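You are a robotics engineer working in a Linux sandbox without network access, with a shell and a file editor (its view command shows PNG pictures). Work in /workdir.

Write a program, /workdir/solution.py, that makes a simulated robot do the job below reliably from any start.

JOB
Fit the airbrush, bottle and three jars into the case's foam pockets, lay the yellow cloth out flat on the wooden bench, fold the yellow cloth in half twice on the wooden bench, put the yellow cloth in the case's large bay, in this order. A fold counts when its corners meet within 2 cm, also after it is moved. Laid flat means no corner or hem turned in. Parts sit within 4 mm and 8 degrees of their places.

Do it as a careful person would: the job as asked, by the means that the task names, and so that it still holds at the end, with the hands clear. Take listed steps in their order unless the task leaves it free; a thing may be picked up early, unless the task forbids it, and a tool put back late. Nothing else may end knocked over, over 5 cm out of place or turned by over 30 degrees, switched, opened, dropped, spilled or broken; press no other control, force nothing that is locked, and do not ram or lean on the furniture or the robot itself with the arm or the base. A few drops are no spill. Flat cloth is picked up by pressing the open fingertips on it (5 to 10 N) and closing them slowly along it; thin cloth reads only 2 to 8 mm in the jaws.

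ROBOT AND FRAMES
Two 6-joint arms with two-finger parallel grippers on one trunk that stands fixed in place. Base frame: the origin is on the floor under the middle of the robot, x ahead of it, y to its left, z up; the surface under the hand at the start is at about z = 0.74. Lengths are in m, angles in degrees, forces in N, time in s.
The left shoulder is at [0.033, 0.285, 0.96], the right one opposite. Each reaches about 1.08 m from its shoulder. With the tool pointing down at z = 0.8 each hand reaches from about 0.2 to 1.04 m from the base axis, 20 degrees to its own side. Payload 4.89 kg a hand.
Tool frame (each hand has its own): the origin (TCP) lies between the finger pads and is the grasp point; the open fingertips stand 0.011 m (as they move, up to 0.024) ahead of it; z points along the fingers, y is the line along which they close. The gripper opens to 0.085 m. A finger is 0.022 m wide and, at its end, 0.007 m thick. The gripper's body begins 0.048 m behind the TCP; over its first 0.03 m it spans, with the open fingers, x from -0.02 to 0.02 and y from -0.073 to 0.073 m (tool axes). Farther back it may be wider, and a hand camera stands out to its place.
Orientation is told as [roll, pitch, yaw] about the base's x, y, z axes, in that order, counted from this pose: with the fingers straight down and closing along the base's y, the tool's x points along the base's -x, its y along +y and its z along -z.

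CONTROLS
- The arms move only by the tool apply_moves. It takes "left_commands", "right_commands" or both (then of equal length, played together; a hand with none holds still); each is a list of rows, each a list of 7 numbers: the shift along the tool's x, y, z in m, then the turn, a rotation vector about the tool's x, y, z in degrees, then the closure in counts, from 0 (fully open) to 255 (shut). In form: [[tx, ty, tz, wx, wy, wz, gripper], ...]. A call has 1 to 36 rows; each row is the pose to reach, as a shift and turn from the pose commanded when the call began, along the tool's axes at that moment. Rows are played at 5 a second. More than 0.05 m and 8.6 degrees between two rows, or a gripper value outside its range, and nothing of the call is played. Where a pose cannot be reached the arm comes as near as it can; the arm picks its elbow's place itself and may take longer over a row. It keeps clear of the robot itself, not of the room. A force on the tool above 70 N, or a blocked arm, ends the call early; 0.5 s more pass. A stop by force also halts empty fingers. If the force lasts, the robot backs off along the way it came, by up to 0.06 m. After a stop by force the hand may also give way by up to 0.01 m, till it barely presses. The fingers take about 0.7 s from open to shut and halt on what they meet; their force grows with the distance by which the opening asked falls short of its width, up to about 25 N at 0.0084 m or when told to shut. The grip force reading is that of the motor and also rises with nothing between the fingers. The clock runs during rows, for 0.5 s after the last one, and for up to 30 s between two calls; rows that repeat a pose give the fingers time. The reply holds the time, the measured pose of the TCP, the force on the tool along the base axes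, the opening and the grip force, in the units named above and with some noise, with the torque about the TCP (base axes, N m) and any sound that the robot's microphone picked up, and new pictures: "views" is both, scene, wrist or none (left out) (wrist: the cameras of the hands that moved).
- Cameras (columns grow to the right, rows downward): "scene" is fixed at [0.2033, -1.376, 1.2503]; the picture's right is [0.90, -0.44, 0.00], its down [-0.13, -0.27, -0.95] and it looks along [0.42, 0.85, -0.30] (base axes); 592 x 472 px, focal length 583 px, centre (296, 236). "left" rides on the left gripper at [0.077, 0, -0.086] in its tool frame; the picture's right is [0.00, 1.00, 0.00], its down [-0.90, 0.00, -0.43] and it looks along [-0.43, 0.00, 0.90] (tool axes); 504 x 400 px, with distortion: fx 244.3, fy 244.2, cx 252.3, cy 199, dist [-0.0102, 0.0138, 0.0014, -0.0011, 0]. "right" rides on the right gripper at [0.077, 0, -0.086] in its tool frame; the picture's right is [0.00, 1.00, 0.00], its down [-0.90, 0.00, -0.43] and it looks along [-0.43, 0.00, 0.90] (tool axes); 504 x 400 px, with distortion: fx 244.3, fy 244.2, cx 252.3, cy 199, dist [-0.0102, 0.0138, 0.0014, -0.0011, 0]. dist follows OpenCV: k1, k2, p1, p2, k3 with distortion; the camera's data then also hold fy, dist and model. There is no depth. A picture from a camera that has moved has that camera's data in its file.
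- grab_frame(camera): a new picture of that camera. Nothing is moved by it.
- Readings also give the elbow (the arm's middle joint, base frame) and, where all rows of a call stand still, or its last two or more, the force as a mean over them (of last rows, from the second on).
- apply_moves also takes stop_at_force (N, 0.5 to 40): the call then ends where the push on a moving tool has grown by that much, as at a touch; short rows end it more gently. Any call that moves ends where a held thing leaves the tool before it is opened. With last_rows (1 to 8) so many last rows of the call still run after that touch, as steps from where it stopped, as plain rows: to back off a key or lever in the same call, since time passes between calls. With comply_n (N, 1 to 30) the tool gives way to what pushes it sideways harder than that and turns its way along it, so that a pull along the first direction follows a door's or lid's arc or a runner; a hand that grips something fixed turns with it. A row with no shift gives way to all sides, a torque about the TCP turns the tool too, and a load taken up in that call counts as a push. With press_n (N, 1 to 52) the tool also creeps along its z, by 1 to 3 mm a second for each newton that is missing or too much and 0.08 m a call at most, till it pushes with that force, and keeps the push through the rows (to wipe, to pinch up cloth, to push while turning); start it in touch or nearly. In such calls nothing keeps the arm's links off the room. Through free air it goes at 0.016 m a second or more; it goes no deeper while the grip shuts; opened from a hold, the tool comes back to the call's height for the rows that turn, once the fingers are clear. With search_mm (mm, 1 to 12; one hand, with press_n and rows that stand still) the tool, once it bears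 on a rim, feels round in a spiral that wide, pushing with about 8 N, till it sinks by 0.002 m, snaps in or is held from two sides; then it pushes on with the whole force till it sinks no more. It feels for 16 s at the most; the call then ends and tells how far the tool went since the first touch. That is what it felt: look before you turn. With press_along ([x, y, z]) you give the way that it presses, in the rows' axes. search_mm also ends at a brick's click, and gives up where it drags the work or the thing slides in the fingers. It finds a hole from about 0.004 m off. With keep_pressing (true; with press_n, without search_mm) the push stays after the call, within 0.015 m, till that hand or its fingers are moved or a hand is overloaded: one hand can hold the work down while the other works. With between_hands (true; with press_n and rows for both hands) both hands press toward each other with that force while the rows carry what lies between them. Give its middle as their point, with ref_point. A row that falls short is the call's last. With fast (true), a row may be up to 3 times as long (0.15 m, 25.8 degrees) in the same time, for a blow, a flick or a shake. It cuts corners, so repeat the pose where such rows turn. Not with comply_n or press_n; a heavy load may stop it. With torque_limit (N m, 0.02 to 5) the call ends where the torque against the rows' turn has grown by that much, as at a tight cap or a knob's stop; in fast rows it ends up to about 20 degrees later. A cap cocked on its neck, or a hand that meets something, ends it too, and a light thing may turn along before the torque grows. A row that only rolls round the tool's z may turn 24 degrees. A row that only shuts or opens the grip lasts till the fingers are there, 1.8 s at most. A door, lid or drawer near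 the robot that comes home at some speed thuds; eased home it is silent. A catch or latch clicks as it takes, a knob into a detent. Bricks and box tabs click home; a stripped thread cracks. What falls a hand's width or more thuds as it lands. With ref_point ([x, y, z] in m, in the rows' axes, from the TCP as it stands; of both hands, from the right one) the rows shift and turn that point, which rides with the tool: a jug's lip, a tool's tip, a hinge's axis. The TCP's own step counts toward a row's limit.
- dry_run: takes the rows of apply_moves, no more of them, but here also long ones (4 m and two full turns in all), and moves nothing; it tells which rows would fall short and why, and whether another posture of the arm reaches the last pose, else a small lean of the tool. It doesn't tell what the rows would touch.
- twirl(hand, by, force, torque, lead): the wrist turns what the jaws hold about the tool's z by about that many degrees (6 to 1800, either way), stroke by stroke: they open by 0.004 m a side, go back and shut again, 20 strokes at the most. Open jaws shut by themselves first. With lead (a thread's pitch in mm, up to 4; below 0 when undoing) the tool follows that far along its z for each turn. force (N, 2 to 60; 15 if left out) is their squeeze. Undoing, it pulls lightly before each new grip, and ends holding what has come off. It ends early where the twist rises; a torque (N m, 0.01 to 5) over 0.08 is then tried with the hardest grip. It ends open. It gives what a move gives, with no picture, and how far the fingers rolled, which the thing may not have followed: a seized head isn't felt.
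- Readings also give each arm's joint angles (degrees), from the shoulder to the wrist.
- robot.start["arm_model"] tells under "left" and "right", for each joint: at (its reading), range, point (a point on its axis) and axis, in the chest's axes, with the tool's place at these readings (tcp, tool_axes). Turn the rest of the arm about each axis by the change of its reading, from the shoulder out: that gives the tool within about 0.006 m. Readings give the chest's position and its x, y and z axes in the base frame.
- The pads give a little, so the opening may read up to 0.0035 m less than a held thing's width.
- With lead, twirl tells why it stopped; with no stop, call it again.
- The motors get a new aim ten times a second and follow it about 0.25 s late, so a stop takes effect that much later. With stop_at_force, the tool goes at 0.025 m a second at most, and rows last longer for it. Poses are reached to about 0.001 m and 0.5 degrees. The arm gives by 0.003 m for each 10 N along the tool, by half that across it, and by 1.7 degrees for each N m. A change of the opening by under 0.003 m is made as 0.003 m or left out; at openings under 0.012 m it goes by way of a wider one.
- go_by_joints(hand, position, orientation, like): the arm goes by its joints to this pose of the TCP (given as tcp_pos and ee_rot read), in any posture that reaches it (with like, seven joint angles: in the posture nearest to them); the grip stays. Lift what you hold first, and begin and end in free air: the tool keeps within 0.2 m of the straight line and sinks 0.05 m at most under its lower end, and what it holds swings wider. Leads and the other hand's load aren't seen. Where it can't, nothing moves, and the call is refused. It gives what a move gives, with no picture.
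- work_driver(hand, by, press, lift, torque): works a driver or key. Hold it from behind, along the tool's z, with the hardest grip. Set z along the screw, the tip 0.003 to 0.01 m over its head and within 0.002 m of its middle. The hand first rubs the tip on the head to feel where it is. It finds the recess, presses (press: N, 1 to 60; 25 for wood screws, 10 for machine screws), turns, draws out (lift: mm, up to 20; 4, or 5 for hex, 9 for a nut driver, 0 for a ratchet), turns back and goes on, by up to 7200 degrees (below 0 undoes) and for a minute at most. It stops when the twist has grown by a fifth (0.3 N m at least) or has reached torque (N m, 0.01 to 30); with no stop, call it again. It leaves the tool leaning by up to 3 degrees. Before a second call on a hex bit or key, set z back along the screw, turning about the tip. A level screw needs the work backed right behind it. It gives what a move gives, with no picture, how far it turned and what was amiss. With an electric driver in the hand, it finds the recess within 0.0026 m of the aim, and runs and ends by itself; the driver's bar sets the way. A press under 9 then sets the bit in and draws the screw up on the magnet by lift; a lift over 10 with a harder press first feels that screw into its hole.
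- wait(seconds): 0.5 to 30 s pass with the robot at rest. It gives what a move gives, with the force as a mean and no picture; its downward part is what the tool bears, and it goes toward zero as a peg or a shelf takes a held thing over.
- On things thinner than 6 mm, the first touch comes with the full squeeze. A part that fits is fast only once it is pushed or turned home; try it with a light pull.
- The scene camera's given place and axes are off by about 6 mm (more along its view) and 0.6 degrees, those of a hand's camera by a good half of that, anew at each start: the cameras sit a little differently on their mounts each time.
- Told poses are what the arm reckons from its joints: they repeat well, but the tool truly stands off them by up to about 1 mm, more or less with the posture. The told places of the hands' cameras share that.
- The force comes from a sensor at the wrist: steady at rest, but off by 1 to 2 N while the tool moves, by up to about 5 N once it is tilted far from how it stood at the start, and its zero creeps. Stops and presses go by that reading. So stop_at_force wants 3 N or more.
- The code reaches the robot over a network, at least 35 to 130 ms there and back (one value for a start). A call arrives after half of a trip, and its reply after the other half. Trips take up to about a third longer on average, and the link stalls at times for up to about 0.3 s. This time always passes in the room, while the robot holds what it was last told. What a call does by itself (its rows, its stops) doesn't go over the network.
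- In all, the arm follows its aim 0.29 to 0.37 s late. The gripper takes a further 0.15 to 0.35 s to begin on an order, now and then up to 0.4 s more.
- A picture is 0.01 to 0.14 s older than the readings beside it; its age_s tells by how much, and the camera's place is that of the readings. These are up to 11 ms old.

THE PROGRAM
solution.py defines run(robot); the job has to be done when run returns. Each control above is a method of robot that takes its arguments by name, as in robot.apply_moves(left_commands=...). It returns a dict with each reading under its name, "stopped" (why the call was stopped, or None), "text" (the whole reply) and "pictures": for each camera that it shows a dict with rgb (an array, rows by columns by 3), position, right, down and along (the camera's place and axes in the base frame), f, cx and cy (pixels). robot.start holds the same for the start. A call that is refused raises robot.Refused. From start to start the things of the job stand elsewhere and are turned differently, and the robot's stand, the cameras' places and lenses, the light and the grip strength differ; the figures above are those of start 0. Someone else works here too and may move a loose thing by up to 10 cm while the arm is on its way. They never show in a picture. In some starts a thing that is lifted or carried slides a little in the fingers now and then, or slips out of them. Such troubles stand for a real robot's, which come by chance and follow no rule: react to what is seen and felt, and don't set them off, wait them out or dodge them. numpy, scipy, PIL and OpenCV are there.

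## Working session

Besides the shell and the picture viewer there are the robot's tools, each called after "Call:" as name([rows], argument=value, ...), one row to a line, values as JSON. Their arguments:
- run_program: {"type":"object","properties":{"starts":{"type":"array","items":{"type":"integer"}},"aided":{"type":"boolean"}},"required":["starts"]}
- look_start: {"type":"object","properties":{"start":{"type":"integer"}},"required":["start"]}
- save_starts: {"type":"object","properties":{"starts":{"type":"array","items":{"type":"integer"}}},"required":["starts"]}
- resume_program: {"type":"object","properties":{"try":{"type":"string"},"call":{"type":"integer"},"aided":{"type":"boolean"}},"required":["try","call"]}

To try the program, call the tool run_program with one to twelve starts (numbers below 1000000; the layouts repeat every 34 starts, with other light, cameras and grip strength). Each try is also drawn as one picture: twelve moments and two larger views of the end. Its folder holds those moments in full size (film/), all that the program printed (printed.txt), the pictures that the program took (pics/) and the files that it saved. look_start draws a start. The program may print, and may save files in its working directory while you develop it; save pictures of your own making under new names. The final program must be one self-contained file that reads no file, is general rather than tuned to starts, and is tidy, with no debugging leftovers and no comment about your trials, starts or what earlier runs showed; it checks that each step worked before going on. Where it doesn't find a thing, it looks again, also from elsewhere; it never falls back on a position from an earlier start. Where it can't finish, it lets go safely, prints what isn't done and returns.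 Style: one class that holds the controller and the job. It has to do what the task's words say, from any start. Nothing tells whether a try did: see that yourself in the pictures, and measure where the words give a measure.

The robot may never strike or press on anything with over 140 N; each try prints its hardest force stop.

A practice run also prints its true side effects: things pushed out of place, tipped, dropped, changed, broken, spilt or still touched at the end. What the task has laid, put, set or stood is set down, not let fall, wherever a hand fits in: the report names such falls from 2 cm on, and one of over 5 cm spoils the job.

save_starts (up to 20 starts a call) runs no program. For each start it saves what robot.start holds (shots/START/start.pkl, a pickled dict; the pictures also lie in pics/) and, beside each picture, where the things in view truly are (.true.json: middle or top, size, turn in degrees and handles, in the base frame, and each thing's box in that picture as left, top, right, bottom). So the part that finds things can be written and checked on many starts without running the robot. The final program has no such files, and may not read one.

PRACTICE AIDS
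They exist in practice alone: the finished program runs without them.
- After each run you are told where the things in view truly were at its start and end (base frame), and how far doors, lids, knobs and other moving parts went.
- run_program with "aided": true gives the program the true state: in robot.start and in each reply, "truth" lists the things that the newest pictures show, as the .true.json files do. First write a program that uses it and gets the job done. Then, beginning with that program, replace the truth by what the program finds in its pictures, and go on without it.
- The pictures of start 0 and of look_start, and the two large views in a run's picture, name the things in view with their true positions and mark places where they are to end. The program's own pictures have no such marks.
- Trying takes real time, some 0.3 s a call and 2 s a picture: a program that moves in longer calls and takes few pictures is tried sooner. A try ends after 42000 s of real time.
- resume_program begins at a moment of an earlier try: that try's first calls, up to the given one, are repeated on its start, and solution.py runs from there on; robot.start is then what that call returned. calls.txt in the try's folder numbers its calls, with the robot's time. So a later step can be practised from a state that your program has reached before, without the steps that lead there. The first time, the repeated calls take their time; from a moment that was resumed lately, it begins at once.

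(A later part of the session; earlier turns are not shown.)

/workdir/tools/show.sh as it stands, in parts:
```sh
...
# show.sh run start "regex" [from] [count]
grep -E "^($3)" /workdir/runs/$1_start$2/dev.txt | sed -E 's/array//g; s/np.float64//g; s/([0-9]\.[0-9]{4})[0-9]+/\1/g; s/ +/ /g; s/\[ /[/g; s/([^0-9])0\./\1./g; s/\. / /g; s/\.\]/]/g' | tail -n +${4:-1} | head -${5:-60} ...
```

Call:
run_program(starts=[1,3,4,5,6,7,9,10,11,12,14,15], aided=true)

```text
start 1: the program ran to its end; ended at 1078 s after 623 calls; force stops 0; side effects: none; picture: runs/013_start1/film.png
truly, at the start (base frame, m): airbrush case middle [0.598, -0.149, 0.755], turned 5.0 degrees; airbrush middle [0.443, 0.42, 0.755], turned -79.0 degrees; mixing jar middle [0.46, 0.577, 0.756], turned 11.0 degrees; mixing jar middle [0.559, 0.584, 0.756], turned -167.0 degrees; mixing jar middle [0.579, 0.497, 0.771], turned -79.0 degrees; cleaner bottle middle [0.531, 0.353, 0.79], turned 48.0 degrees; yellow cloth middle [0.624, 0.199, 0.766], its own corners [[0.605, 0.173, 0.745], [0.681, 0.086, 0.742], [0.578, 0.276, 0.772], [0.572, 0.309, 0.741]], 20% lying open; wooden bench top [0.745, 0.095, 0.74], turned -90.0 degrees; case's large bay top [0.592, -0.084, 0.744], turned 5.0 degrees; airbrush board middle [0.507, 0.432, 0.744], turned -79.0 degrees
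truly, at the end (base frame, m): airbrush case middle [0.602, -0.19, 0.755], turned 6.0 degrees; airbrush middle [0.61, -0.319, 0.759], turned 6.0 degrees; mixing jar middle [0.521, -0.264, 0.775], turned 114.0 degrees; mixing jar middle [0.577, -0.259, 0.775], turned -89.0 degrees; mixing jar middle [0.632, -0.253, 0.775], turned -103.0 degrees; cleaner bottle middle [0.692, -0.249, 0.794], turned -4.0 degrees; yellow cloth middle [0.62, 0.177, 0.742], its own corners [[0.453, 0.015, 0.741], [0.484, 0.34, 0.741], [0.784, 0.342, 0.752], [0.783, 0.009, 0.741]], 93% lying open; wooden bench top [0.745, 0.095, 0.74], turned -90.0 degrees; case's large bay top [0.595, -0.125, 0.744], turned 6.0 degrees; hut roof middle [0.668, -0.645, 0.772], turned -90.0 degrees; end wall middle [0.74, -0.645, 0.776], turned -90.0 degrees
packed 580 1602
ERR SystemError('real time is up')

start 3: the program ran to its end; ended at 995 s after 547 calls; force stops 0; side effects: polish cloth is still touched; picture: runs/013_start3/film.png
truly, at the start (base frame, m): airbrush case middle [0.515, -0.246, 0.755], turned -14.0 degrees; airbrush middle [0.416, 0.382, 0.755], turned -91.0 degrees; mixing jar middle [0.594, 0.42, 0.771], turned -96.0 degrees; mixing jar middle [0.533, 0.232, 0.757], turned -175.0 degrees; mixing jar middle [0.501, 0.389, 0.771], turned -13.0 degrees; cleaner bottle middle [0.67, 0.319, 0.759], turned 91.0 degrees; yellow cloth middle [0.536, 0.141, 0.77], its own corners [[0.51, 0.136, 0.741], [0.58, 0.03, 0.744], [0.541, 0.202, 0.797], [0.511, 0.259, 0.741]], 21% lying open; wooden bench top [0.695, 0.045, 0.74], turned -90.0 degrees; case's large bay top [0.53, -0.182, 0.744], turned -14.0 degrees; teal club t-shirt middle [0.797, 0.432, 0.784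], its own corners (two of the hem, then the upper outer ends) [[0.703, 0.424, 0.743], [0.808, 0.452, 0.742], [0.717, 0.304, 0.751], [0.728, 0.492, 0.741]], the middle of its top edge [0.907, 0.401, 0.744], 12% lying open; airbrush board middle [0.482, 0.382, 0.744], turned -91.0 degrees
truly, at the end (base frame, m): airbrush case middle [0.517, -0.247, 0.755], turned -14.0 degrees; airbrush middle [0.479, -0.372, 0.759], turned -15.0 degrees; mixing jar middle [0.469, -0.304, 0.775], turned -125.0 degrees; mixing jar middle [0.414, -0.29, 0.775], turned -153.0 degrees; mixing jar middle [0.524, -0.318, 0.775], turned -42.0 degrees; cleaner bottle middle [0.582, -0.333, 0.794], turned 133.0 degrees; yellow cloth middle [0.541, 0.079, 1.035], its own corners [[0.523, 0.099, 0.934], [0.541, -0.136, 1.104], [0.51, 0.073, 0.855], [0.54, 0.283, 1.088]], 23% lying open; wooden bench top [0.695, 0.045, 0.74], turned -90.0 degrees; case's large bay top [0.533, -0.183, 0.744], turned -14.0 degrees; airbrush board middle [0.482, 0.382, 0.744], turned -91.0 degrees
trying again: the jar has moved
packed 554 1668
ERR SystemError('real time is up')

start 4: the program ran to its end; ended at 990 s after 553 calls; force stops 0; side effects: polish cloth is still touched; picture: runs/013_start4/film.png
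truly, at the start (base frame, m): airbrush case middle [0.549, -0.249, 0.755], turned -4.0 degrees; airbrush middle [0.479, 0.435, 0.755], turned -90.0 degrees; mixing jar middle [0.59, 0.586, 0.756], turned 174.0 degrees; mixing jar middle [0.523, 0.291, 0.756], turned 178.0 degrees; mixing jar middle [0.554, 0.493, 0.771], turned 97.0 degrees; cleaner bottle middle [0.717, 0.281, 0.759], turned -136.0 degrees; yellow cloth middle [0.605, 0.13, 0.768], its own corners [[0.584, 0.122, 0.745], [0.64, 0.034, 0.741], [0.594, 0.212, 0.773], [0.559, 0.239, 0.741]], 19% lying open; wooden bench top [0.745, 0.095, 0.74], turned -90.0 degrees; case's large bay top [0.554, -0.183, 0.744], turned -4.0 degrees; airbrush board middle [0.545, 0.435, 0.744], turned -90.0 degrees; teal club t-shirt middle [0.847, 0.482, 0.784], its own corners (two of the hem, then the upper outer ends) [[0.753, 0.474, 0.743], [0.858, 0.502, 0.742], [0.766, 0.354, 0.752], [0.778, 0.542, 0.741]], the middle of its top edge [0.957, 0.451, 0.744], 12% lying open
truly, at the end (base frame, m): airbrush case middle [0.55, -0.249, 0.755], turned -4.0 degrees; airbrush middle [0.537, -0.378, 0.759], turned -4.0 degrees; mixing jar middle [0.458, -0.309, 0.775], turned -53.0 degrees; mixing jar middle [0.568, -0.317, 0.775], turned -83.0 degrees; mixing jar middle [0.514, -0.313, 0.775], turned 64.0 degrees; cleaner bottle middle [0.628, -0.322, 0.794], turned -59.0 degrees; yellow cloth middle [0.645, 0.111, 0.749], its own corners [[0.763, 0.091, 0.743], [0.513, -0.04, 0.771], [0.546, 0.284, 0.745], [0.834, 0.236, 0.741]], 70% lying open; wooden bench top [0.745, 0.095, 0.74], turned -90.0 degrees; case's large bay top [0.554, -0.183, 0.744], turned -4.0 degrees; airbrush board middle [0.545, 0.435, 0.744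], turned -90.0 degrees; teal club t-shirt middle [0.847, 0.482, 0.784], its own corners (two of the hem, then the upper outer ends) [[0.753, 0.474, 0.743], [0.858, 0.502, 0.742], [0.766, 0.354, 0.752], [0.778, 0.542, 0.741]], the middle of its top edge [0.957, 0.451, 0.744], 12% lying open
packed 552 1535
ERR SystemError('real time is up')

start 5: the program ran to its end; ended at 950 s after 508 calls; force stops 0; side effects: polish cloth is still touched; picture: runs/013_start5/film.png
truly, at the start (base frame, m): airbrush case middle [0.651, -0.158, 0.755], turned -155.0 degrees; airbrush middle [0.623, 0.487, 0.755], turned -106.0 degrees; mixing jar middle [0.73, 0.52, 0.771], turned -71.0 degrees; mixing jar middle [0.778, 0.377, 0.771], turned -39.0 degrees; mixing jar middle [0.779, 0.495, 0.771], turned -106.0 degrees; cleaner bottle middle [0.681, 0.399, 0.79], turned 8.0 degrees; yellow cloth middle [0.69, 0.136, 0.768], its own corners [[0.652, 0.119, 0.744], [0.746, 0.044, 0.741], [0.685, 0.218, 0.761], [0.664, 0.264, 0.741]], 20% lying open; wooden bench top [0.845, 0.145, 0.74], turned -90.0 degrees; case's large bay top [0.679, -0.218, 0.744], turned -155.0 degrees; airbrush board middle [0.686, 0.469, 0.744], turned -106.0 degrees
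truly, at the end (base frame, m): airbrush case middle [0.67, -0.185, 0.755], turned -156.0 degrees; airbrush middle [0.62, -0.067, 0.759], turned -155.0 degrees; mixing jar middle [0.622, -0.135, 0.775], turned 119.0 degrees; mixing jar middle [0.672, -0.113, 0.775], turned 165.0 degrees; mixing jar middle [0.723, -0.09, 0.775], turned 83.0 degrees; cleaner bottle middle [0.565, -0.159, 0.794], turned -164.0 degrees; yellow cloth middle [0.697, 0.196, 0.743], its own corners [[0.848, 0.273, 0.741], [0.846, 0.275, 0.741], [0.563, 0.285, 0.741], [0.545, 0.271, 0.744]], 46% lying open; wooden bench top [0.845, 0.145, 0.74], turned -90.0 degrees; case's large bay top [0.698, -0.245, 0.744], turned -156.0 degrees; airbrush board middle [0.695, 0.505, 0.744], turned -105.0 degrees; teal club t-shirt middle [0.947, 0.532, 0.784], its own corners (two of the hem, then the upper outer ends) [[0.853, 0.524, 0.743], [0.958, 0.551, 0.742], [0.866, 0.404, 0.752], [0.878, 0.592, 0.741]], the middle of its top edge [1.057, 0.501, 0.744], 12% lying open
packed 336 1079
ERR SystemError('real time is up')

start 6: the program ran to its end; ended at 1014 s after 539 calls; force stops 0; side effects: polish cloth is still touched; picture: runs/013_start6/film.png
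truly, at the start (base frame, m): airbrush case middle [0.675, -0.267, 0.755], turned 177.0 degrees; airbrush middle [0.533, 0.445, 0.755], turned -92.0 degrees; mixing jar middle [0.62, 0.537, 0.771], turned 6.0 degrees; mixing jar middle [0.624, 0.294, 0.757], turned 167.0 degrees; mixing jar middle [0.722, 0.291, 0.756], turned -171.0 degrees; cleaner bottle middle [0.615, 0.419, 0.79], turned -169.0 degrees; yellow cloth middle [0.636, 0.163, 0.766], its own corners [[0.624, 0.143, 0.745], [0.706, 0.057, 0.746], [0.611, 0.211, 0.787], [0.609, 0.29, 0.741]], 21% lying open; wooden bench top [0.845, 0.095, 0.74], turned -90.0 degrees; case's large bay top [0.671, -0.333, 0.744], turned 177.0 degrees; airbrush board middle [0.599, 0.443, 0.744], turned -92.0 degrees; teal club t-shirt middle [0.947, 0.482, 0.784], its own corners (two of the hem, then the upper outer ends) [[0.853, 0.474, 0.743], [0.958, 0.501, 0.742], [0.866, 0.354, 0.752], [0.878, 0.542, 0.741]], the middle of its top edge [1.057, 0.451, 0.744], 12% lying open
truly, at the end (base frame, m): airbrush case middle [0.675, -0.267, 0.755], turned 177.0 degrees; airbrush middle [0.688, -0.138, 0.759], turned 177.0 degrees; mixing jar middle [0.71, -0.202, 0.775], turned -59.0 degrees; mixing jar middle [0.765, -0.206, 0.775], turned 160.0 degrees; mixing jar middle [0.654, -0.199, 0.775], turned 103.0 degrees; cleaner bottle middle [0.594, -0.194, 0.794], turned -8.0 degrees; yellow cloth middle [0.623, 0.106, 0.747], its own corners [[0.757, 0.072, 0.751], [0.503, -0.007, 0.753], [0.51, 0.261, 0.747], [0.781, 0.257, 0.748]], 69% lying open; wooden bench top [0.845, 0.095, 0.74], turned -90.0 degrees; case's large bay top [0.671, -0.333, 0.744], turned 177.0 degrees; airbrush board middle [0.599, 0.443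, 0.744], turned -92.0 degrees
packed 444 1334
ERR SystemError('real time is up')

start 7: the program ran to its end; ended at 1050 s after 556 calls; force stops 0; side effects: polish cloth is still touched; picture: runs/013_start7/film.png
truly, at the start (base frame, m): airbrush case middle [0.685, -0.194, 0.755], turned 175.0 degrees; airbrush middle [0.579, 0.435, 0.755], turned -90.0 degrees; mixing jar middle [0.686, 0.524, 0.771], turned -161.0 degrees; mixing jar middle [0.524, 0.287, 0.756], turned 0.0 degrees; mixing jar middle [0.659, 0.375, 0.771], turned -23.0 degrees; cleaner bottle middle [0.834, 0.342, 0.76], turned 84.0 degrees; yellow cloth middle [0.641, 0.171, 0.768], its own corners [[0.631, 0.152, 0.741], [0.712, 0.068, 0.746], [0.605, 0.219, 0.756], [0.607, 0.294, 0.741]], 19% lying open; wooden bench top [0.845, 0.095, 0.74], turned -90.0 degrees; case's large bay top [0.679, -0.26, 0.744], turned 175.0 degrees; airbrush board middle [0.645, 0.435, 0.744], turned -90.0 degrees; teal club t-shirt middle [0.947, 0.482, 0.784], its own corners (two of the hem, then the upper outer ends) [[0.853, 0.474, 0.743], [0.958, 0.501, 0.742], [0.866, 0.352, 0.749], [0.878, 0.542, 0.741]], the middle of its top edge [1.057, 0.451, 0.744], 12% lying open
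truly, at the end (base frame, m): airbrush case middle [0.688, -0.194, 0.755], turned 175.0 degrees; airbrush middle [0.704, -0.065, 0.759], turned 175.0 degrees; mixing jar middle [0.727, -0.132, 0.775], turned 0.0 degrees; mixing jar middle [0.671, -0.127, 0.775], turned 0.0 degrees; mixing jar middle [0.781, -0.138, 0.775], turned 107.0 degrees; cleaner bottle middle [0.611, -0.119, 0.794], turned -31.0 degrees; yellow cloth middle [0.639, -0.271, 0.761], its own corners [[0.588, -0.254, 0.745], [0.603, -0.262, 0.75], [0.581, -0.181, 0.745], [0.552, -0.236, 0.763]], 22% lying open; wooden bench top [0.845, 0.095, 0.74], turned -90.0 degrees; case's large bay top [0.682, -0.26, 0.744], turned 175.0 degrees; airbrush board middle [0.645, 0.471, 0.744], turned -90.0 degrees; hut roof middle [0.768, -0.645, 0.772], turned -90.0 degrees; end wall middle [0.84, -0.645, 0.776], turned -90.0 degrees; hut parts board middle [0.87, -0.645, 0.75], turned -90.0 degrees; door wall middle [0.892, -0.645, 0.776], turned -90.0 degrees
packed 515 1501
ERR SystemError('real time is up')

start 9: the program ran to its end; ended at 968 s after 532 calls; force stops 0; side effects: polish cloth is still touched; picture: runs/013_start9/film.png
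truly, at the start (base frame, m): airbrush case middle [0.574, -0.137, 0.755], turned -1.0 degrees; airbrush middle [0.381, 0.43, 0.755], turned -87.0 degrees; mixing jar middle [0.507, 0.469, 0.771], turned -154.0 degrees; mixing jar middle [0.457, 0.39, 0.771], turned -71.0 degrees; mixing jar middle [0.521, 0.581, 0.756], turned 1.0 degrees; cleaner bottle middle [0.472, 0.259, 0.759], turned 6.0 degrees; yellow cloth middle [0.611, 0.127, 0.768], its own corners [[0.58, 0.138, 0.741], [0.65, 0.06, 0.744], [0.701, 0.159, 0.741], [0.593, 0.254, 0.741]], 19% lying open; wooden bench top [0.695, 0.095, 0.74], turned -90.0 degrees; case's large bay top [0.575, -0.071, 0.744], turned -1.0 degrees; airbrush board middle [0.446, 0.434, 0.744], turned -87.0 degrees; teal club t-shirt middle [0.797, 0.482, 0.784], its own corners (two of the hem, then the upper outer ends) [[0.703, 0.474, 0.743], [0.808, 0.502, 0.742], [0.716, 0.354, 0.752], [0.728, 0.542, 0.741]], the middle of its top edge [0.907, 0.451, 0.744], 12% lying open
truly, at the end (base frame, m): airbrush case middle [0.573, -0.174, 0.755], turned -1.0 degrees; airbrush middle [0.568, -0.302, 0.759], turned 0.0 degrees; mixing jar middle [0.596, -0.241, 0.775], turned 176.0 degrees; mixing jar middle [0.541, -0.24, 0.775], turned -87.0 degrees; mixing jar middle [0.484, -0.238, 0.775], turned 101.0 degrees; cleaner bottle middle [0.655, -0.243, 0.794], turned -168.0 degrees; yellow cloth middle [0.627, 0.187, 0.744], its own corners [[0.793, 0.268, 0.749], [0.464, 0.271, 0.744], [0.455, 0.253, 0.741], [0.791, 0.26, 0.741]], 49% lying open; wooden bench top [0.695, 0.095, 0.74], turned -90.0 degrees; case's large bay top [0.573, -0.108, 0.744], turned -1.0 degrees; airbrush board middle [0.445, 0.471, 0.744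], turned -87.0 degrees; teal club t-shirt middle [0.797, 0.482, 0.783], its own corners (two of the hem, then the upper outer ends) [[0.703, 0.474, 0.743], [0.808, 0.502, 0.742], [0.726, 0.34, 0.747], [0.728, 0.542, 0.741]], the middle of its top edge [0.907, 0.451, 0.744], 12% lying open
packed 447 1336
trying again: no free corner of the cloth was to be had
ERR SystemError('real time is up')

start 10: the program ran to its end; ended at 1224 s after 627 calls; force stops 0; side effects: polish cloth is still touched; picture: runs/013_start10/film.png
truly, at the start (base frame, m): airbrush case middle [0.676, -0.232, 0.755], turned 168.0 degrees; airbrush middle [0.527, 0.421, 0.755], turned -91.0 degrees; mixing jar middle [0.759, 0.381, 0.756], turned 86.0 degrees; mixing jar middle [0.6, 0.34, 0.771], turned -140.0 degrees; mixing jar middle [0.676, 0.566, 0.756], turned 3.0 degrees; cleaner bottle middle [0.653, 0.44, 0.79], turned 174.0 degrees; yellow cloth middle [0.758, 0.124, 0.766], its own corners [[0.728, 0.135, 0.741], [0.798, 0.035, 0.745], [0.764, 0.217, 0.77], [0.727, 0.242, 0.741]], 17% lying open; wooden bench top [0.845, 0.095, 0.74], turned -90.0 degrees; case's large bay top [0.662, -0.297, 0.744], turned 168.0 degrees; airbrush board middle [0.592, 0.42, 0.744], turned -91.0 degrees
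truly, at the end (base frame, m): airbrush case middle [0.679, -0.232, 0.755], turned 166.0 degrees; airbrush middle [0.714, -0.108, 0.759], turned 166.0 degrees; mixing jar middle [0.672, -0.163, 0.775], turned 140.0 degrees; mixing jar middle [0.781, -0.189, 0.775], turned -122.0 degrees; mixing jar middle [0.727, -0.177, 0.775], turned 28.0 degrees; cleaner bottle middle [0.614, -0.147, 0.794], turned -72.0 degrees; yellow cloth middle [0.619, 0.166, 0.743], its own corners [[0.792, 0.01, 0.741], [0.745, 0.32, 0.761], [0.487, 0.314, 0.741], [0.505, -0.01, 0.741]], 86% lying open; wooden bench top [0.845, 0.095, 0.74], turned -90.0 degrees; case's large bay top [0.664, -0.296, 0.744], turned 166.0 degrees; airbrush board middle [0.591, 0.454, 0.744], turned -90.0 degrees
trying again: the bottle was lost on the way
trying again: the jar was lost on the way
trying again: the jar couldn't be put where it was to go
packed 774 2120
ERR SystemError('real time is up')

start 11: the program ran to its end; ended at 875 s after 473 calls; force stops 0; side effects: polish cloth is still touched; picture: runs/013_start11/film.png
truly, at the start (base frame, m): airbrush case middle [0.512, -0.269, 0.755], turned -165.0 degrees; airbrush middle [0.39, 0.326, 0.755], turned -82.0 degrees; mixing jar middle [0.624, 0.419, 0.763], turned 165.0 degrees; mixing jar middle [0.629, 0.246, 0.763], turned -12.0 degrees; mixing jar middle [0.511, 0.201, 0.756], turned -174.0 degrees; cleaner bottle middle [0.468, 0.376, 0.79], turned 56.0 degrees; yellow cloth middle [0.594, 0.015, 0.772], its own corners [[0.567, 0.0, 0.741], [0.622, -0.09, 0.743], [0.603, 0.087, 0.777], [0.585, 0.135, 0.741]], 20% lying open; wooden bench top [0.695, -0.005, 0.74], turned -90.0 degrees; case's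 large bay top [0.529, -0.333, 0.744], turned -165.0 degrees; airbrush board middle [0.455, 0.336, 0.744], turned -82.0 degrees; teal club t-shirt middle [0.797, 0.382, 0.784], its own corners (two of the hem, then the upper outer ends) [[0.703, 0.374, 0.743], [0.808, 0.402, 0.742], [0.716, 0.254, 0.752], [0.728, 0.442, 0.741]], the middle of its top edge [0.907, 0.351, 0.744], 12% lying open
truly, at the end (base frame, m): airbrush case middle [0.511, -0.27, 0.755], turned -165.0 degrees; airbrush middle [0.485, -0.143, 0.759], turned -166.0 degrees; mixing jar middle [0.524, -0.197, 0.775], turned -17.0 degrees; mixing jar middle [0.47, -0.211, 0.775], turned -177.0 degrees; mixing jar middle [0.58, -0.185, 0.775], turned -28.0 degrees; cleaner bottle middle [0.412, -0.225, 0.794], turned -123.0 degrees; yellow cloth middle [0.504, 0.055, 1.048], its own corners [[0.506, 0.064, 0.958], [0.462, 0.047, 1.263], [0.45, 0.03, 0.97], [0.565, 0.056, 0.848]], 17% lying open; wooden bench top [0.695, -0.005, 0.74], turned -90.0 degrees; case's large bay top [0.528, -0.334, 0.744], turned -165.0 degrees; airbrush board middle [0.449, 0.37, 0.744], turned -81.0 degrees
packed 380 1139
ERR SystemError('real time is up')

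start 12: the program ran to its end; ended at 1129 s after 585 calls; force stops 0; side effects: polish cloth is still touched; picture: runs/013_start12/film.png
truly, at the start (base frame, m): airbrush case middle [0.681, -0.431, 0.755], turned -158.0 degrees; airbrush middle [0.538, 0.312, 0.755], turned -79.0 degrees; mixing jar middle [0.636, 0.482, 0.756], turned -173.0 degrees; mixing jar middle [0.573, 0.471, 0.756], turned -171.0 degrees; mixing jar middle [0.735, 0.217, 0.763], turned 26.0 degrees; cleaner bottle middle [0.702, 0.351, 0.79], turned -102.0 degrees; yellow cloth middle [0.691, 0.009, 0.765], its own corners [[0.661, -0.017, 0.744], [0.746, -0.104, 0.741], [0.694, 0.101, 0.775], [0.652, 0.119, 0.741]], 21% lying open; wooden bench top [0.845, -0.005, 0.74], turned -90.0 degrees; case's large bay top [0.705, -0.492, 0.744], turned -158.0 degrees; airbrush board middle [0.603, 0.325, 0.744], turned -79.0 degrees
truly, at the end (base frame, m): airbrush case middle [0.683, -0.43, 0.755], turned -159.0 degrees; airbrush middle [0.639, -0.307, 0.759], turned -159.0 degrees; mixing jar middle [0.69, -0.358, 0.775], turned 10.0 degrees; mixing jar middle [0.636, -0.378, 0.775], turned -5.0 degrees; mixing jar middle [0.74, -0.337, 0.775], turned -163.0 degrees; cleaner bottle middle [0.58, -0.398, 0.794], turned 70.0 degrees; yellow cloth middle [0.911, -0.012, 0.932], its own corners [[0.9, 0.154, 1.009], [0.898, -0.179, 1.024], [0.906, -0.18, 0.783], [0.901, 0.154, 0.781]], 9% lying open; wooden bench top [0.845, -0.005, 0.74], turned -90.0 degrees; case's large bay top [0.707, -0.492, 0.744], turned -159.0 degrees; teal club t-shirt middle [0.947, 0.382, 0.784], its own corners (two of the hem, then the upper outer ends) [[0.853, 0.374, 0.743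], [0.958, 0.401, 0.742], [0.866, 0.254, 0.752], [0.878, 0.442, 0.741]], the middle of its top edge [1.057, 0.351, 0.744], 12% lying open
trying again: the case has moved
packed 627 1730
ERR SystemError('real time is up')

start 14: the program ran to its end; ended at 1073 s after 570 calls; force stops 0; side effects: polish cloth is still touched; picture: runs/013_start14/film.png
truly, at the start (base frame, m): airbrush case middle [0.566, -0.315, 0.755], turned -161.0 degrees; airbrush middle [0.423, 0.318, 0.754], turned -34.0 degrees; mixing jar middle [0.581, 0.361, 0.771], turned -29.0 degrees; mixing jar middle [0.559, 0.23, 0.771], turned 147.0 degrees; mixing jar middle [0.647, 0.455, 0.756], turned -179.0 degrees; cleaner bottle middle [0.736, 0.34, 0.76], turned 91.0 degrees; yellow cloth middle [0.544, -0.05, 0.763], its own corners [[0.528, -0.049, 0.743], [0.602, -0.099, 0.751], [0.53, 0.028, 0.775], [0.496, 0.053, 0.741]], 19% lying open; wooden bench top [0.745, -0.005, 0.74], turned -90.0 degrees; case's large bay top [0.588, -0.378, 0.744], turned -161.0 degrees; airbrush board middle [0.548, 0.319, 0.744], turned -93.0 degrees; teal club t-shirt middle [0.847, 0.382, 0.784], its own corners (two of the hem, then the upper outer ends) [[0.753, 0.374, 0.744], [0.858, 0.402, 0.742], [0.766, 0.254, 0.752], [0.778, 0.442, 0.741]], the middle of its top edge [0.957, 0.351, 0.744], 12% lying open
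truly, at the end (base frame, m): airbrush case middle [0.562, -0.316, 0.755], turned -161.0 degrees; airbrush middle [0.525, -0.192, 0.759], turned -161.0 degrees; mixing jar middle [0.57, -0.242, 0.775], turned 155.0 degrees; mixing jar middle [0.623, -0.226, 0.775], turned -60.0 degrees; mixing jar middle [0.517, -0.261, 0.775], turned 75.0 degrees; cleaner bottle middle [0.46, -0.279, 0.794], turned -30.0 degrees; yellow cloth middle [0.64, 0.057, 0.746], its own corners [[0.53, -0.126, 0.755], [0.695, -0.087, 0.756], [0.697, 0.24, 0.743], [0.487, 0.204, 0.741]], 67% lying open; wooden bench top [0.745, -0.005, 0.74], turned -90.0 degrees; case's large bay top [0.583, -0.378, 0.744], turned -161.0 degrees; airbrush board middle [0.55, 0.355, 0.744], turned -92.0 degrees; teal club t-shirt middle [0.847, 0.382, 0.784], its own corners (two of the hem, then the upper outer ends) [[0.753, 0.374, 0.744], [0.858, 0.402, 0.742], [0.766, 0.254, 0.752], [0.778, 0.442, 0.741]], the middle of its top edge [0.957, 0.351, 0.744], 12% lying open
trying again: the jar has moved
packed 610 1811
ERR SystemError('real time is up')

start 15: the program ran to its end; ended at 1219 s after 650 calls; force stops 0; side effects: polish cloth is still touched; picture: runs/013_start15/film.png
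truly, at the start (base frame, m): airbrush case middle [0.509, -0.21, 0.755], turned -87.0 degrees; airbrush middle [0.376, 0.407, 0.754], turned -33.0 degrees; mixing jar middle [0.659, 0.483, 0.756], turned 92.0 degrees; mixing jar middle [0.5, 0.583, 0.756], turned 2.0 degrees; mixing jar middle [0.449, 0.517, 0.771], turned -25.0 degrees; cleaner bottle middle [0.596, 0.287, 0.759], turned -180.0 degrees; yellow cloth middle [0.486, 0.148, 0.77], its own corners [[0.464, 0.147, 0.741], [0.546, 0.064, 0.75], [0.505, 0.217, 0.792], [0.466, 0.274, 0.741]], 19% lying open; wooden bench top [0.695, 0.095, 0.74], turned -90.0 degrees; case's large bay top [0.575, -0.207, 0.744], turned -87.0 degrees; airbrush board middle [0.498, 0.445, 0.744], turned -89.0 degrees; teal club t-shirt middle [0.797, 0.482, 0.784], its own corners (two of the hem, then the upper outer ends) [[0.703, 0.474, 0.743], [0.808, 0.502, 0.742], [0.716, 0.354, 0.752], [0.728, 0.542, 0.741]], the middle of its top edge [0.907, 0.451, 0.744], 12% lying open
truly, at the end (base frame, m): airbrush case middle [0.508, -0.212, 0.755], turned -87.0 degrees; airbrush middle [0.378, -0.214, 0.759], turned -88.0 degrees; mixing jar middle [0.44, -0.183, 0.775], turned -37.0 degrees; mixing jar middle [0.445, 0.64, 0.756], turned -73.0 degrees; mixing jar middle [0.443, -0.24, 0.775], turned -142.0 degrees; cleaner bottle middle [0.444, -0.299, 0.794], turned -121.0 degrees; yellow cloth middle [0.384, 0.116, 0.919], its own corners [[0.385, 0.292, 0.771], [0.388, 0.269, 1.006], [0.387, -0.023, 1.02], [0.403, -0.033, 0.757]], 10% lying open; wooden bench top [0.695, 0.095, 0.74], turned -90.0 degrees; case's large bay top [0.574, -0.208, 0.744], turned -87.0 degrees; airbrush board middle [0.498, 0.445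, 0.744], turned -89.0 degrees
trying again: the jar was lost on the way
trying again: the jar was lost on the way
pack failed not every part is in its pocket
packed 820 2290
ERR SystemError('real time is up')
```

```bash
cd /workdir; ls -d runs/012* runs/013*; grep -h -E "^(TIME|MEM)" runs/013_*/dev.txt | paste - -
```

```text
runs/013_start1
runs/013_start10
runs/013_start11
runs/013_start12
runs/013_start14
runs/013_start15
runs/013_start3
runs/013_start4
runs/013_start5
runs/013_start6
runs/013_start7
runs/013_start9
TIME 5704 {'apply_moves': 4511, 'wait': 817, 'grab_frame': 149} cpu 112 pictures 134	MEM 256
TIME 5758 {'apply_moves': 4649, 'wait': 686, 'grab_frame': 150} cpu 159 pictures 136	MEM 335
TIME 5709 {'apply_moves': 4404, 'wait': 952, 'grab_frame': 167} cpu 85 pictures 106	MEM 279
TIME 5722 {'apply_moves': 4688, 'wait': 682, 'grab_frame': 147} cpu 106 pictures 120	MEM 308
TIME 5704 {'apply_moves': 4657, 'wait': 726, 'grab_frame': 125} cpu 104 pictures 123	MEM 334
TIME 5713 {'apply_moves': 4448, 'wait': 760, 'grab_frame': 148} cpu 251 pictures 141	MEM 309
TIME 5729 {'apply_moves': 4553, 'wait': 841, 'grab_frame': 136} cpu 108 pictures 120	MEM 284
TIME 5700 {'apply_moves': 4433, 'wait': 923, 'grab_frame': 150} cpu 95 pictures 118	MEM 266
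TIME 5747 {'apply_moves': 4764, 'wait': 676, 'grab_frame': 117} cpu 93 pictures 111	MEM 280
TIME 5702 {'apply_moves': 4696, 'wait': 688, 'grab_frame': 127} cpu 97 pictures 111	MEM 257
TIME 5712 {'apply_moves': 4599, 'wait': 756, 'grab_frame': 167} cpu 105 pictures 116	MEM 281
TIME 5721 {'apply_moves': 4595, 'wait': 787, 'grab_frame': 144} cpu 101 pictures 116	MEM 281ls: cannot access 'runs/012*': No such file or directory
```

```bash
cd /workdir; for s in 1 3 4; do echo "=== $s"; sed -n '/PRINT packed/,$p' runs/013_start$s/dev.txt > /tmp/c$s.txt; grep -E "^(SHAPE|TRUE seen|NEAT|PINCH|TIP|TOOKTIP|STRETCH|DRAG|PRINT|PUSH)" /tmp/c$s.txt | sed -E 's/array//g; s/np.float64//g; s/ +/ /g; s/\[ /[/g; s/([^0-9])0\./\1./g; s/\. / /g; s/\.\]/]/g' | cut -c1-150; done
```

```text
=== 1
PRINT packed 580 1602
PUSH board [-7.9 37.2  ]
PUSH case [3.6 -36.5  ]
SHAPE 79 area .19 sure 1.00 size [93.1 232.3] ex 18.8 lack 18.3 blunt [16.5 .2 20.3 23.7] tips [(130, 8), (86, 7), (79, 13), (103, 5), (75, 8)]
TRUE seen open .2 sides [116 217 46 140] diag [109 248] z [5 2 32 1]
NEAT 0 0 seen False true False
PINCH bite True [('l', [657.0, 120.0], 20)] l c1 [-31 4 -2] w=2.3
TIP left len .428 miss .024 grip [67 61 406] along -17 true [81 -28 436] l c1 [-30 1 -4] w=2.1
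TOOKTIP False l c1 [-30 - -4] w=2.1 | r c3 [-6 -63 75] w=85.3
TIP left len .438 miss .004 grip [84 -2 416] along -85 true [73 1 440] l c1 [-30 -6 -1] w=2.1
TOOKTIP True l c1 [-30 -6 -1] w=2.1 | r c3 [8 -1 33] w=1.6
TIP right len .407 miss .004 grip [-56 -17 385] along -55 true [-59 -31 419] r c3 [5 -1 32] w=1.6
TOOKTIP False l c2 [-93 2 143] w=85.3 | r c3 [4 -1 32] w=1.6
TIP right len .418 miss .030 grip [-61 42 396] along 45 true [-71 -20 436] r c3 [2 -1 32] w=1.6
TOOKTIP False l c1 [20 16 72] w=85.3 | r c3 [2 - 32] w=1.6
TIP right len .447 miss .004 grip [-43 31 425] along 83 true [-59 44 443] r c3 [-1 -1 33] w=1.6
TOOKTIP False l c2 [-76 23 149] w=84.8 | r c3 [-1 -1 33] w=1.6
TIP right len .456 miss .009 grip [-39 35 434] along 60 true [-49 42 455] r c3 [ -1 33] w=1.6
TOOKTIP False l c2 [-68 11 157] w=85.3 | r c3 [- -1 33] w=1.6
TIP right len .442 miss .017 grip [-43 55 420] along 33 true [-35 52 457] r c3 [-2 -1 32] w=1.6
TOOKTIP True l c1 [26 1 37] w=2.1 | r c3 [-2 - 33] w=1.6
STRETCH .407 l c1 [26 -2 38] w=2.1 | r c3 [-1  32] w=1.6
DRAG open_out ['left', 'right'] end [.5575 .225 ] out 150 swing -30 lean 0 gap .042
SHAPE 119 area .59 sure .98 size [255.7 303.8] ex 69.8 lack 95.2 blunt [13 132.6 10.9 1.3] tips [(90, 3), (97, 3), (119, 6)]
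TRUE seen open .58 sides [258 334 328 300] diag [83 443] z [4 1 1 3]
PINCH spread True [('l', [752.0, 155.0], 106)] l c0 [17 14 26] w=2.3
STRETCH .321 l c2 [-15 -9 62] w=2.3 | r c3 [-1  32] w=1.6
DRAG spread ['left', 'right'] end [.7575 .175 ] out 0 swing 77 lean 0 gap .020
SHAPE 124 area .91 sure 1.00 size [298.2 331.4] ex 13.7 lack 9.7 blunt [7.1 5.1 2.1 3.4] tips [(93, 3), (63, 13), (77, 6), (91, 5)]
TRUE seen open .88 sides [336 244 323 304] diag [402 451] z [1 2 1 3]
NEAT 0 1 seen False true False
PINCH spread True [('l', [519.0, 326.0], -2), ('r', [528.0, 28.0], -179)] l c1 [18 -25 48] w=2.3 | r c0 [18 4 44] w=2.3
STRETCH .306 l c1 [15 -17 56] w=2.3 | r c0 [17 6 44] w=2.3
DRAG spread ['left', 'right'] end [.52 .175] out -180 swing -2 lean 22 gap .019
SHAPE 129 area .95 sure 1.00 size [308.7 334.1] ex 10.2 lack 8.7 blunt [4 1.7 3.5 3.9] tips [(83, 13), (96, 3), (94, 6), (90, 7)]
TRUE seen open .93 sides [325 297 331 321] diag [453 448] z [1 1 20 1]
NEAT 0 2 seen False true False
PINCH spread True [('l', [506.0, 330.0], 4), ('r', [520.0, 26.0], 171)] l c1 [12 7 48] w=2.3 | r c0 [18 4 38] w=2.9
STRETCH .308 l c1 [12 -11 54] w=2.3 | r c0 [18 10 35] w=2.9
DRAG spread ['left', 'right'] end [.52 .175] out -180 swing -2 lean 22 gap .019
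PRINT ERR SystemError('real time is up')
=== 3
PRINT packed 554 1668
SHAPE 68 area .22 sure 1.00 size [101.4 232.7] ex 37.1 lack 23.6 blunt [32.4 .4 29 13.3] tips [(129, 9), (78, 12), (105, 5), (77, 10)]
TRUE seen open .22 sides [125 186 71 126] diag [92 240] z [1 4 35 1]
NEAT 0 0 seen False true False
PINCH bite True [('l', [561.0, 68.0], 14)] l c1 [-49 -2 40] w=1.9
TIP left len .346 miss .013 grip [-13 3 324] along -24 true [13 53 363] l c1 [-50 17 32] w=1.9
TOOKTIP True l c1 [-49 18 31] w=1.9 | r c3 [25 -3 46] w=1.9
TIP right len .390 miss .004 grip [-64 -29 368] along -63 true [-73 -20 395] r c3 [26 -3 46] w=1.9
TOOKTIP True l c1 [25 -1 12] w=1.9 | r c3 [26 -3 46] w=1.9
STRETCH .354 l c1 [23 - 13] w=1.9 | r c3 [26 -3 46] w=1.9
DRAG open_out ['left', 'right'] end [.7125 .1375] out 20 swing 20 lean 0 gap .047
SHAPE 83 area .54 sure .95 size [287.3 232 ] ex 56.7 lack 77.7 blunt [10.8 .6 20.2 109.3] tips [(53, 23), (90, 3)]
TRUE seen open .53 sides [291 336 307 250] diag [71 412] z [2 6 2 1]
PINCH spread True [('l', [519.0, 88.0], 61)] l c2 [16 -11 38] w=2.6
STRETCH .287 l c2 [16 -9 41] w=2.6 | r c3 [24 1 46] w=1.9
DRAG spread ['left', 'right'] end [.5125 .1125] out -180 swing -73 lean 22 gap .005
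SHAPE 88 area .59 sure 1.00 size [246.3 284.9] ex 56.3 lack 55.0 blunt [12.5 3.6 69.5 33 ] tips [(82, 9), (125, 3), (89, 3), (63, 17)]
TRUE seen open .58 sides [185 327 320 254] diag [166 391] z [2 1 1 3]
NEAT 0 1 seen False true False
PINCH bite True [('l', [767.0, 172.0], 106)] l c1 [-39 -1 35] w=2.6
TIP left len .424 miss .004 grip [60 19 402] along -49 true [54 25 429] l c1 [-41 -3 35] w=2.6
TOOKTIP True l c1 [-40 -2 36] w=2.6 | r c3 [18  29] w=1.9
TIP right len .403 miss .016 grip [-87 10 381] along 37 true [-98 -11 423] r c3 [16  29] w=1.9
TOOKTIP True l c1 [31 -9 19] w=3.2 | r c3 [15  29] w=1.9
STRETCH .369 l c1 [31 -6 21] w=3.2 | r c3 [15 - 29] w=1.9
DRAG open_out ['left', 'right'] end [.7125 .1375] out 20 swing 20 lean 0 gap .047
SHAPE 103 area .49 sure .98 size [186.6 325.5] ex 48.1 lack 56.2 blunt [8.6 80.2 78.3 8.7] tips [(45, 9), (102, 8)]
TRUE seen open .48 sides [327 314 318 277] diag [43 420] z [1 14 5 6]
PINCH spread True [('l', [534.0, 119.0], 55)] l c2 [16 -12 39] w=3.2
STRETCH .297 l c2 [14 -12 40] w=3.2 | r c3 [15 - 29] w=1.9
DRAG spread ['left', 'right'] end [.5125 .1125] out -180 swing -65 lean 22 gap .005
SHAPE 108 area .46 sure 1.00 size [333.9 176.8] ex 55.0 lack 64.3 blunt [78.9 91.6 4.3 7.6] tips [(32, 13), (47, 6), (94, 2)]
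TRUE seen open .46 sides [292 315 328 287] diag [45 411] z [1 13 4 1]
NEAT 0 2 seen False true False
PINCH bite True [('l', [506.0, 28.0], -25)] l c3 [-54 37 33] w=3.5
TIP left len .352 miss .010 grip [32 61 330] along 17 true [42 61 358] l c3 [-62 -28 54] w=3.5
TOOKTIP True l c3 [-66 -25 52] w=3.5 | r c1 [22 1 19] w=1.9
TIP right len .409 miss .006 grip [-69 -27 387] along -71 true [-72 -16 422] r c1 [20 - 16] w=1.9
TOOKTIP True l c3 [29 -3 33] w=1.9 | r c1 [21 - 16] w=1.9
PRINT ERR SystemError('real time is up')
=== 4
PRINT packed 552 1535
SHAPE 63 area .19 sure 1.00 size [102.1 203.2] ex 18.3 lack 17.9 blunt [25.2 1.8 12.7 6.1] tips [(117, 7), (114, 9), (74, 19), (92, 6), (76, 7)]
TRUE seen open .19 sides [104 187 55 120] diag [95 220] z [5 1 33 1]
NEAT 0 0 seen False true False
PINCH bite True [('l', [569.0, 204.0], 30)] l c2 [-2  24] w=2.5
TIP left len .303 miss .001 grip [-68 -2 281] along -89 true [-94 24 308] l c2 [-2 1 24] w=2.5
TOOKTIP True l c2 [-2 1 24] w=2.5 | r c0 [-8 34 18] w=3.2
TIP right len .266 miss .003 grip [-30 -8 244] along 58 true [-29 27 273] r c0 [-26 5 42] w=3.2
TOOKTIP True l c3 [19 -1 7] w=6.8 | r c0 [-27 5 42] w=3.2
TIP left len .274 miss .003 grip [-32 14 252] along -57 true [-12 -10 282] l c3 [18 -1 8] w=3.6
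TOOKTIP True l c3 [20 -2 8] w=3.6 | r c1 [19 - 37] w=2.1
TIP right len .336 miss .005 grip [2 54 314] along -47 true [10 38 345] r c1 [20 - 37] w=2.1
TOOKTIP True l c3 [12 3 53] w=2.9 | r c1 [20 - 37] w=2.1
TIP left len .412 miss .004 grip [-74 -18 390] along 65 true [-78 -21 415] l c3 [16 4 52] w=2.9
TOOKTIP True l c3 [16 4 52] w=2.9 | r c1 [22  20] w=1.5
STRETCH .378 l c3 [16 8 51] w=2.9 | r c1 [21  20] w=1.5
DRAG open_out ['left', 'right'] end [.8575 .0875] out -10 swing -10 lean 0 gap .049
SHAPE 93 area .50 sure .92 size [330.8 197.1] ex 38.5 lack 66.0 blunt [92.3 84.1 6.4 11.4] tips [(115, 12), (49, 30), (90, 3)]
TRUE seen open .49 sides [253 319 278 315] diag [75 418] z [9 15 1 1]
PINCH spread True [('l', [686.0, 150.0], 31)] l c2 [18 -8 39] w=2.5
STRETCH .293 l c2 [19 -9 39] w=2.5 | r c1 [20 - 20] w=1.5
DRAG spread ['left', 'right'] end [.545 .125] out -180 swing -37 lean 22 gap .035
SHAPE 98 area .46 sure 1.00 size [336.5 181 ] ex 42.5 lack 62.7 blunt [81.8 87.8 2.9 4.4] tips [(25, 52), (41, 25), (73, 12), (119, 10)]
TRUE seen open .47 sides [279 321 300 312] diag [45 408] z [1 1 1 6]
NEAT 0 1 seen False true False
PINCH bite True [('r', [524.0, -18.0], 155)] r c1 [15 -21 45] w=1.5
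TIP right len .409 miss .007 grip [-56 -46 387] along -78 true [-66 -46 416] r c1 [26 -16 46] w=1.5
TOOKTIP True l c3 [21 2 35] w=2.1 | r c1 [26 -15 47] w=1.5
TIP left len .416 miss .001 grip [-74 -8 394] along 72 true [-88 -10 420] l c3 [21 -4 37] w=1.5
TOOKTIP True l c3 [21 -3 37] w=1.5 | r c1 [25  14] w=2.1
STRETCH .382 l c3 [21 -6 35] w=1.5 | r c1 [24 - 15] w=1.5
DRAG open_out ['left', 'right'] end [.8575 .0875] out -10 swing -10 lean 0 gap .049
SHAPE 113 area .57 sure .92 size [291.3 242 ] ex 74.6 lack 81.7 blunt [10.9 2 26.2 114.6] tips [(87, 4), (90, 4)]
TRUE seen open .55 sides [258 310 333 279] diag [80 433] z [6 17 4 9]
PINCH spread True [('l', [660.0, 124.0], 39)] l c2 [18 -10 38] w=2.5
STRETCH .286 l c2 [18 -10 38] w=2.5 | r c1 [24 - 14] w=1.5
DRAG spread ['left', 'right'] end [.5325 .125 ] out -180 swing -44 lean 22 gap .034
PRINT ERR SystemError('real time is up')
```

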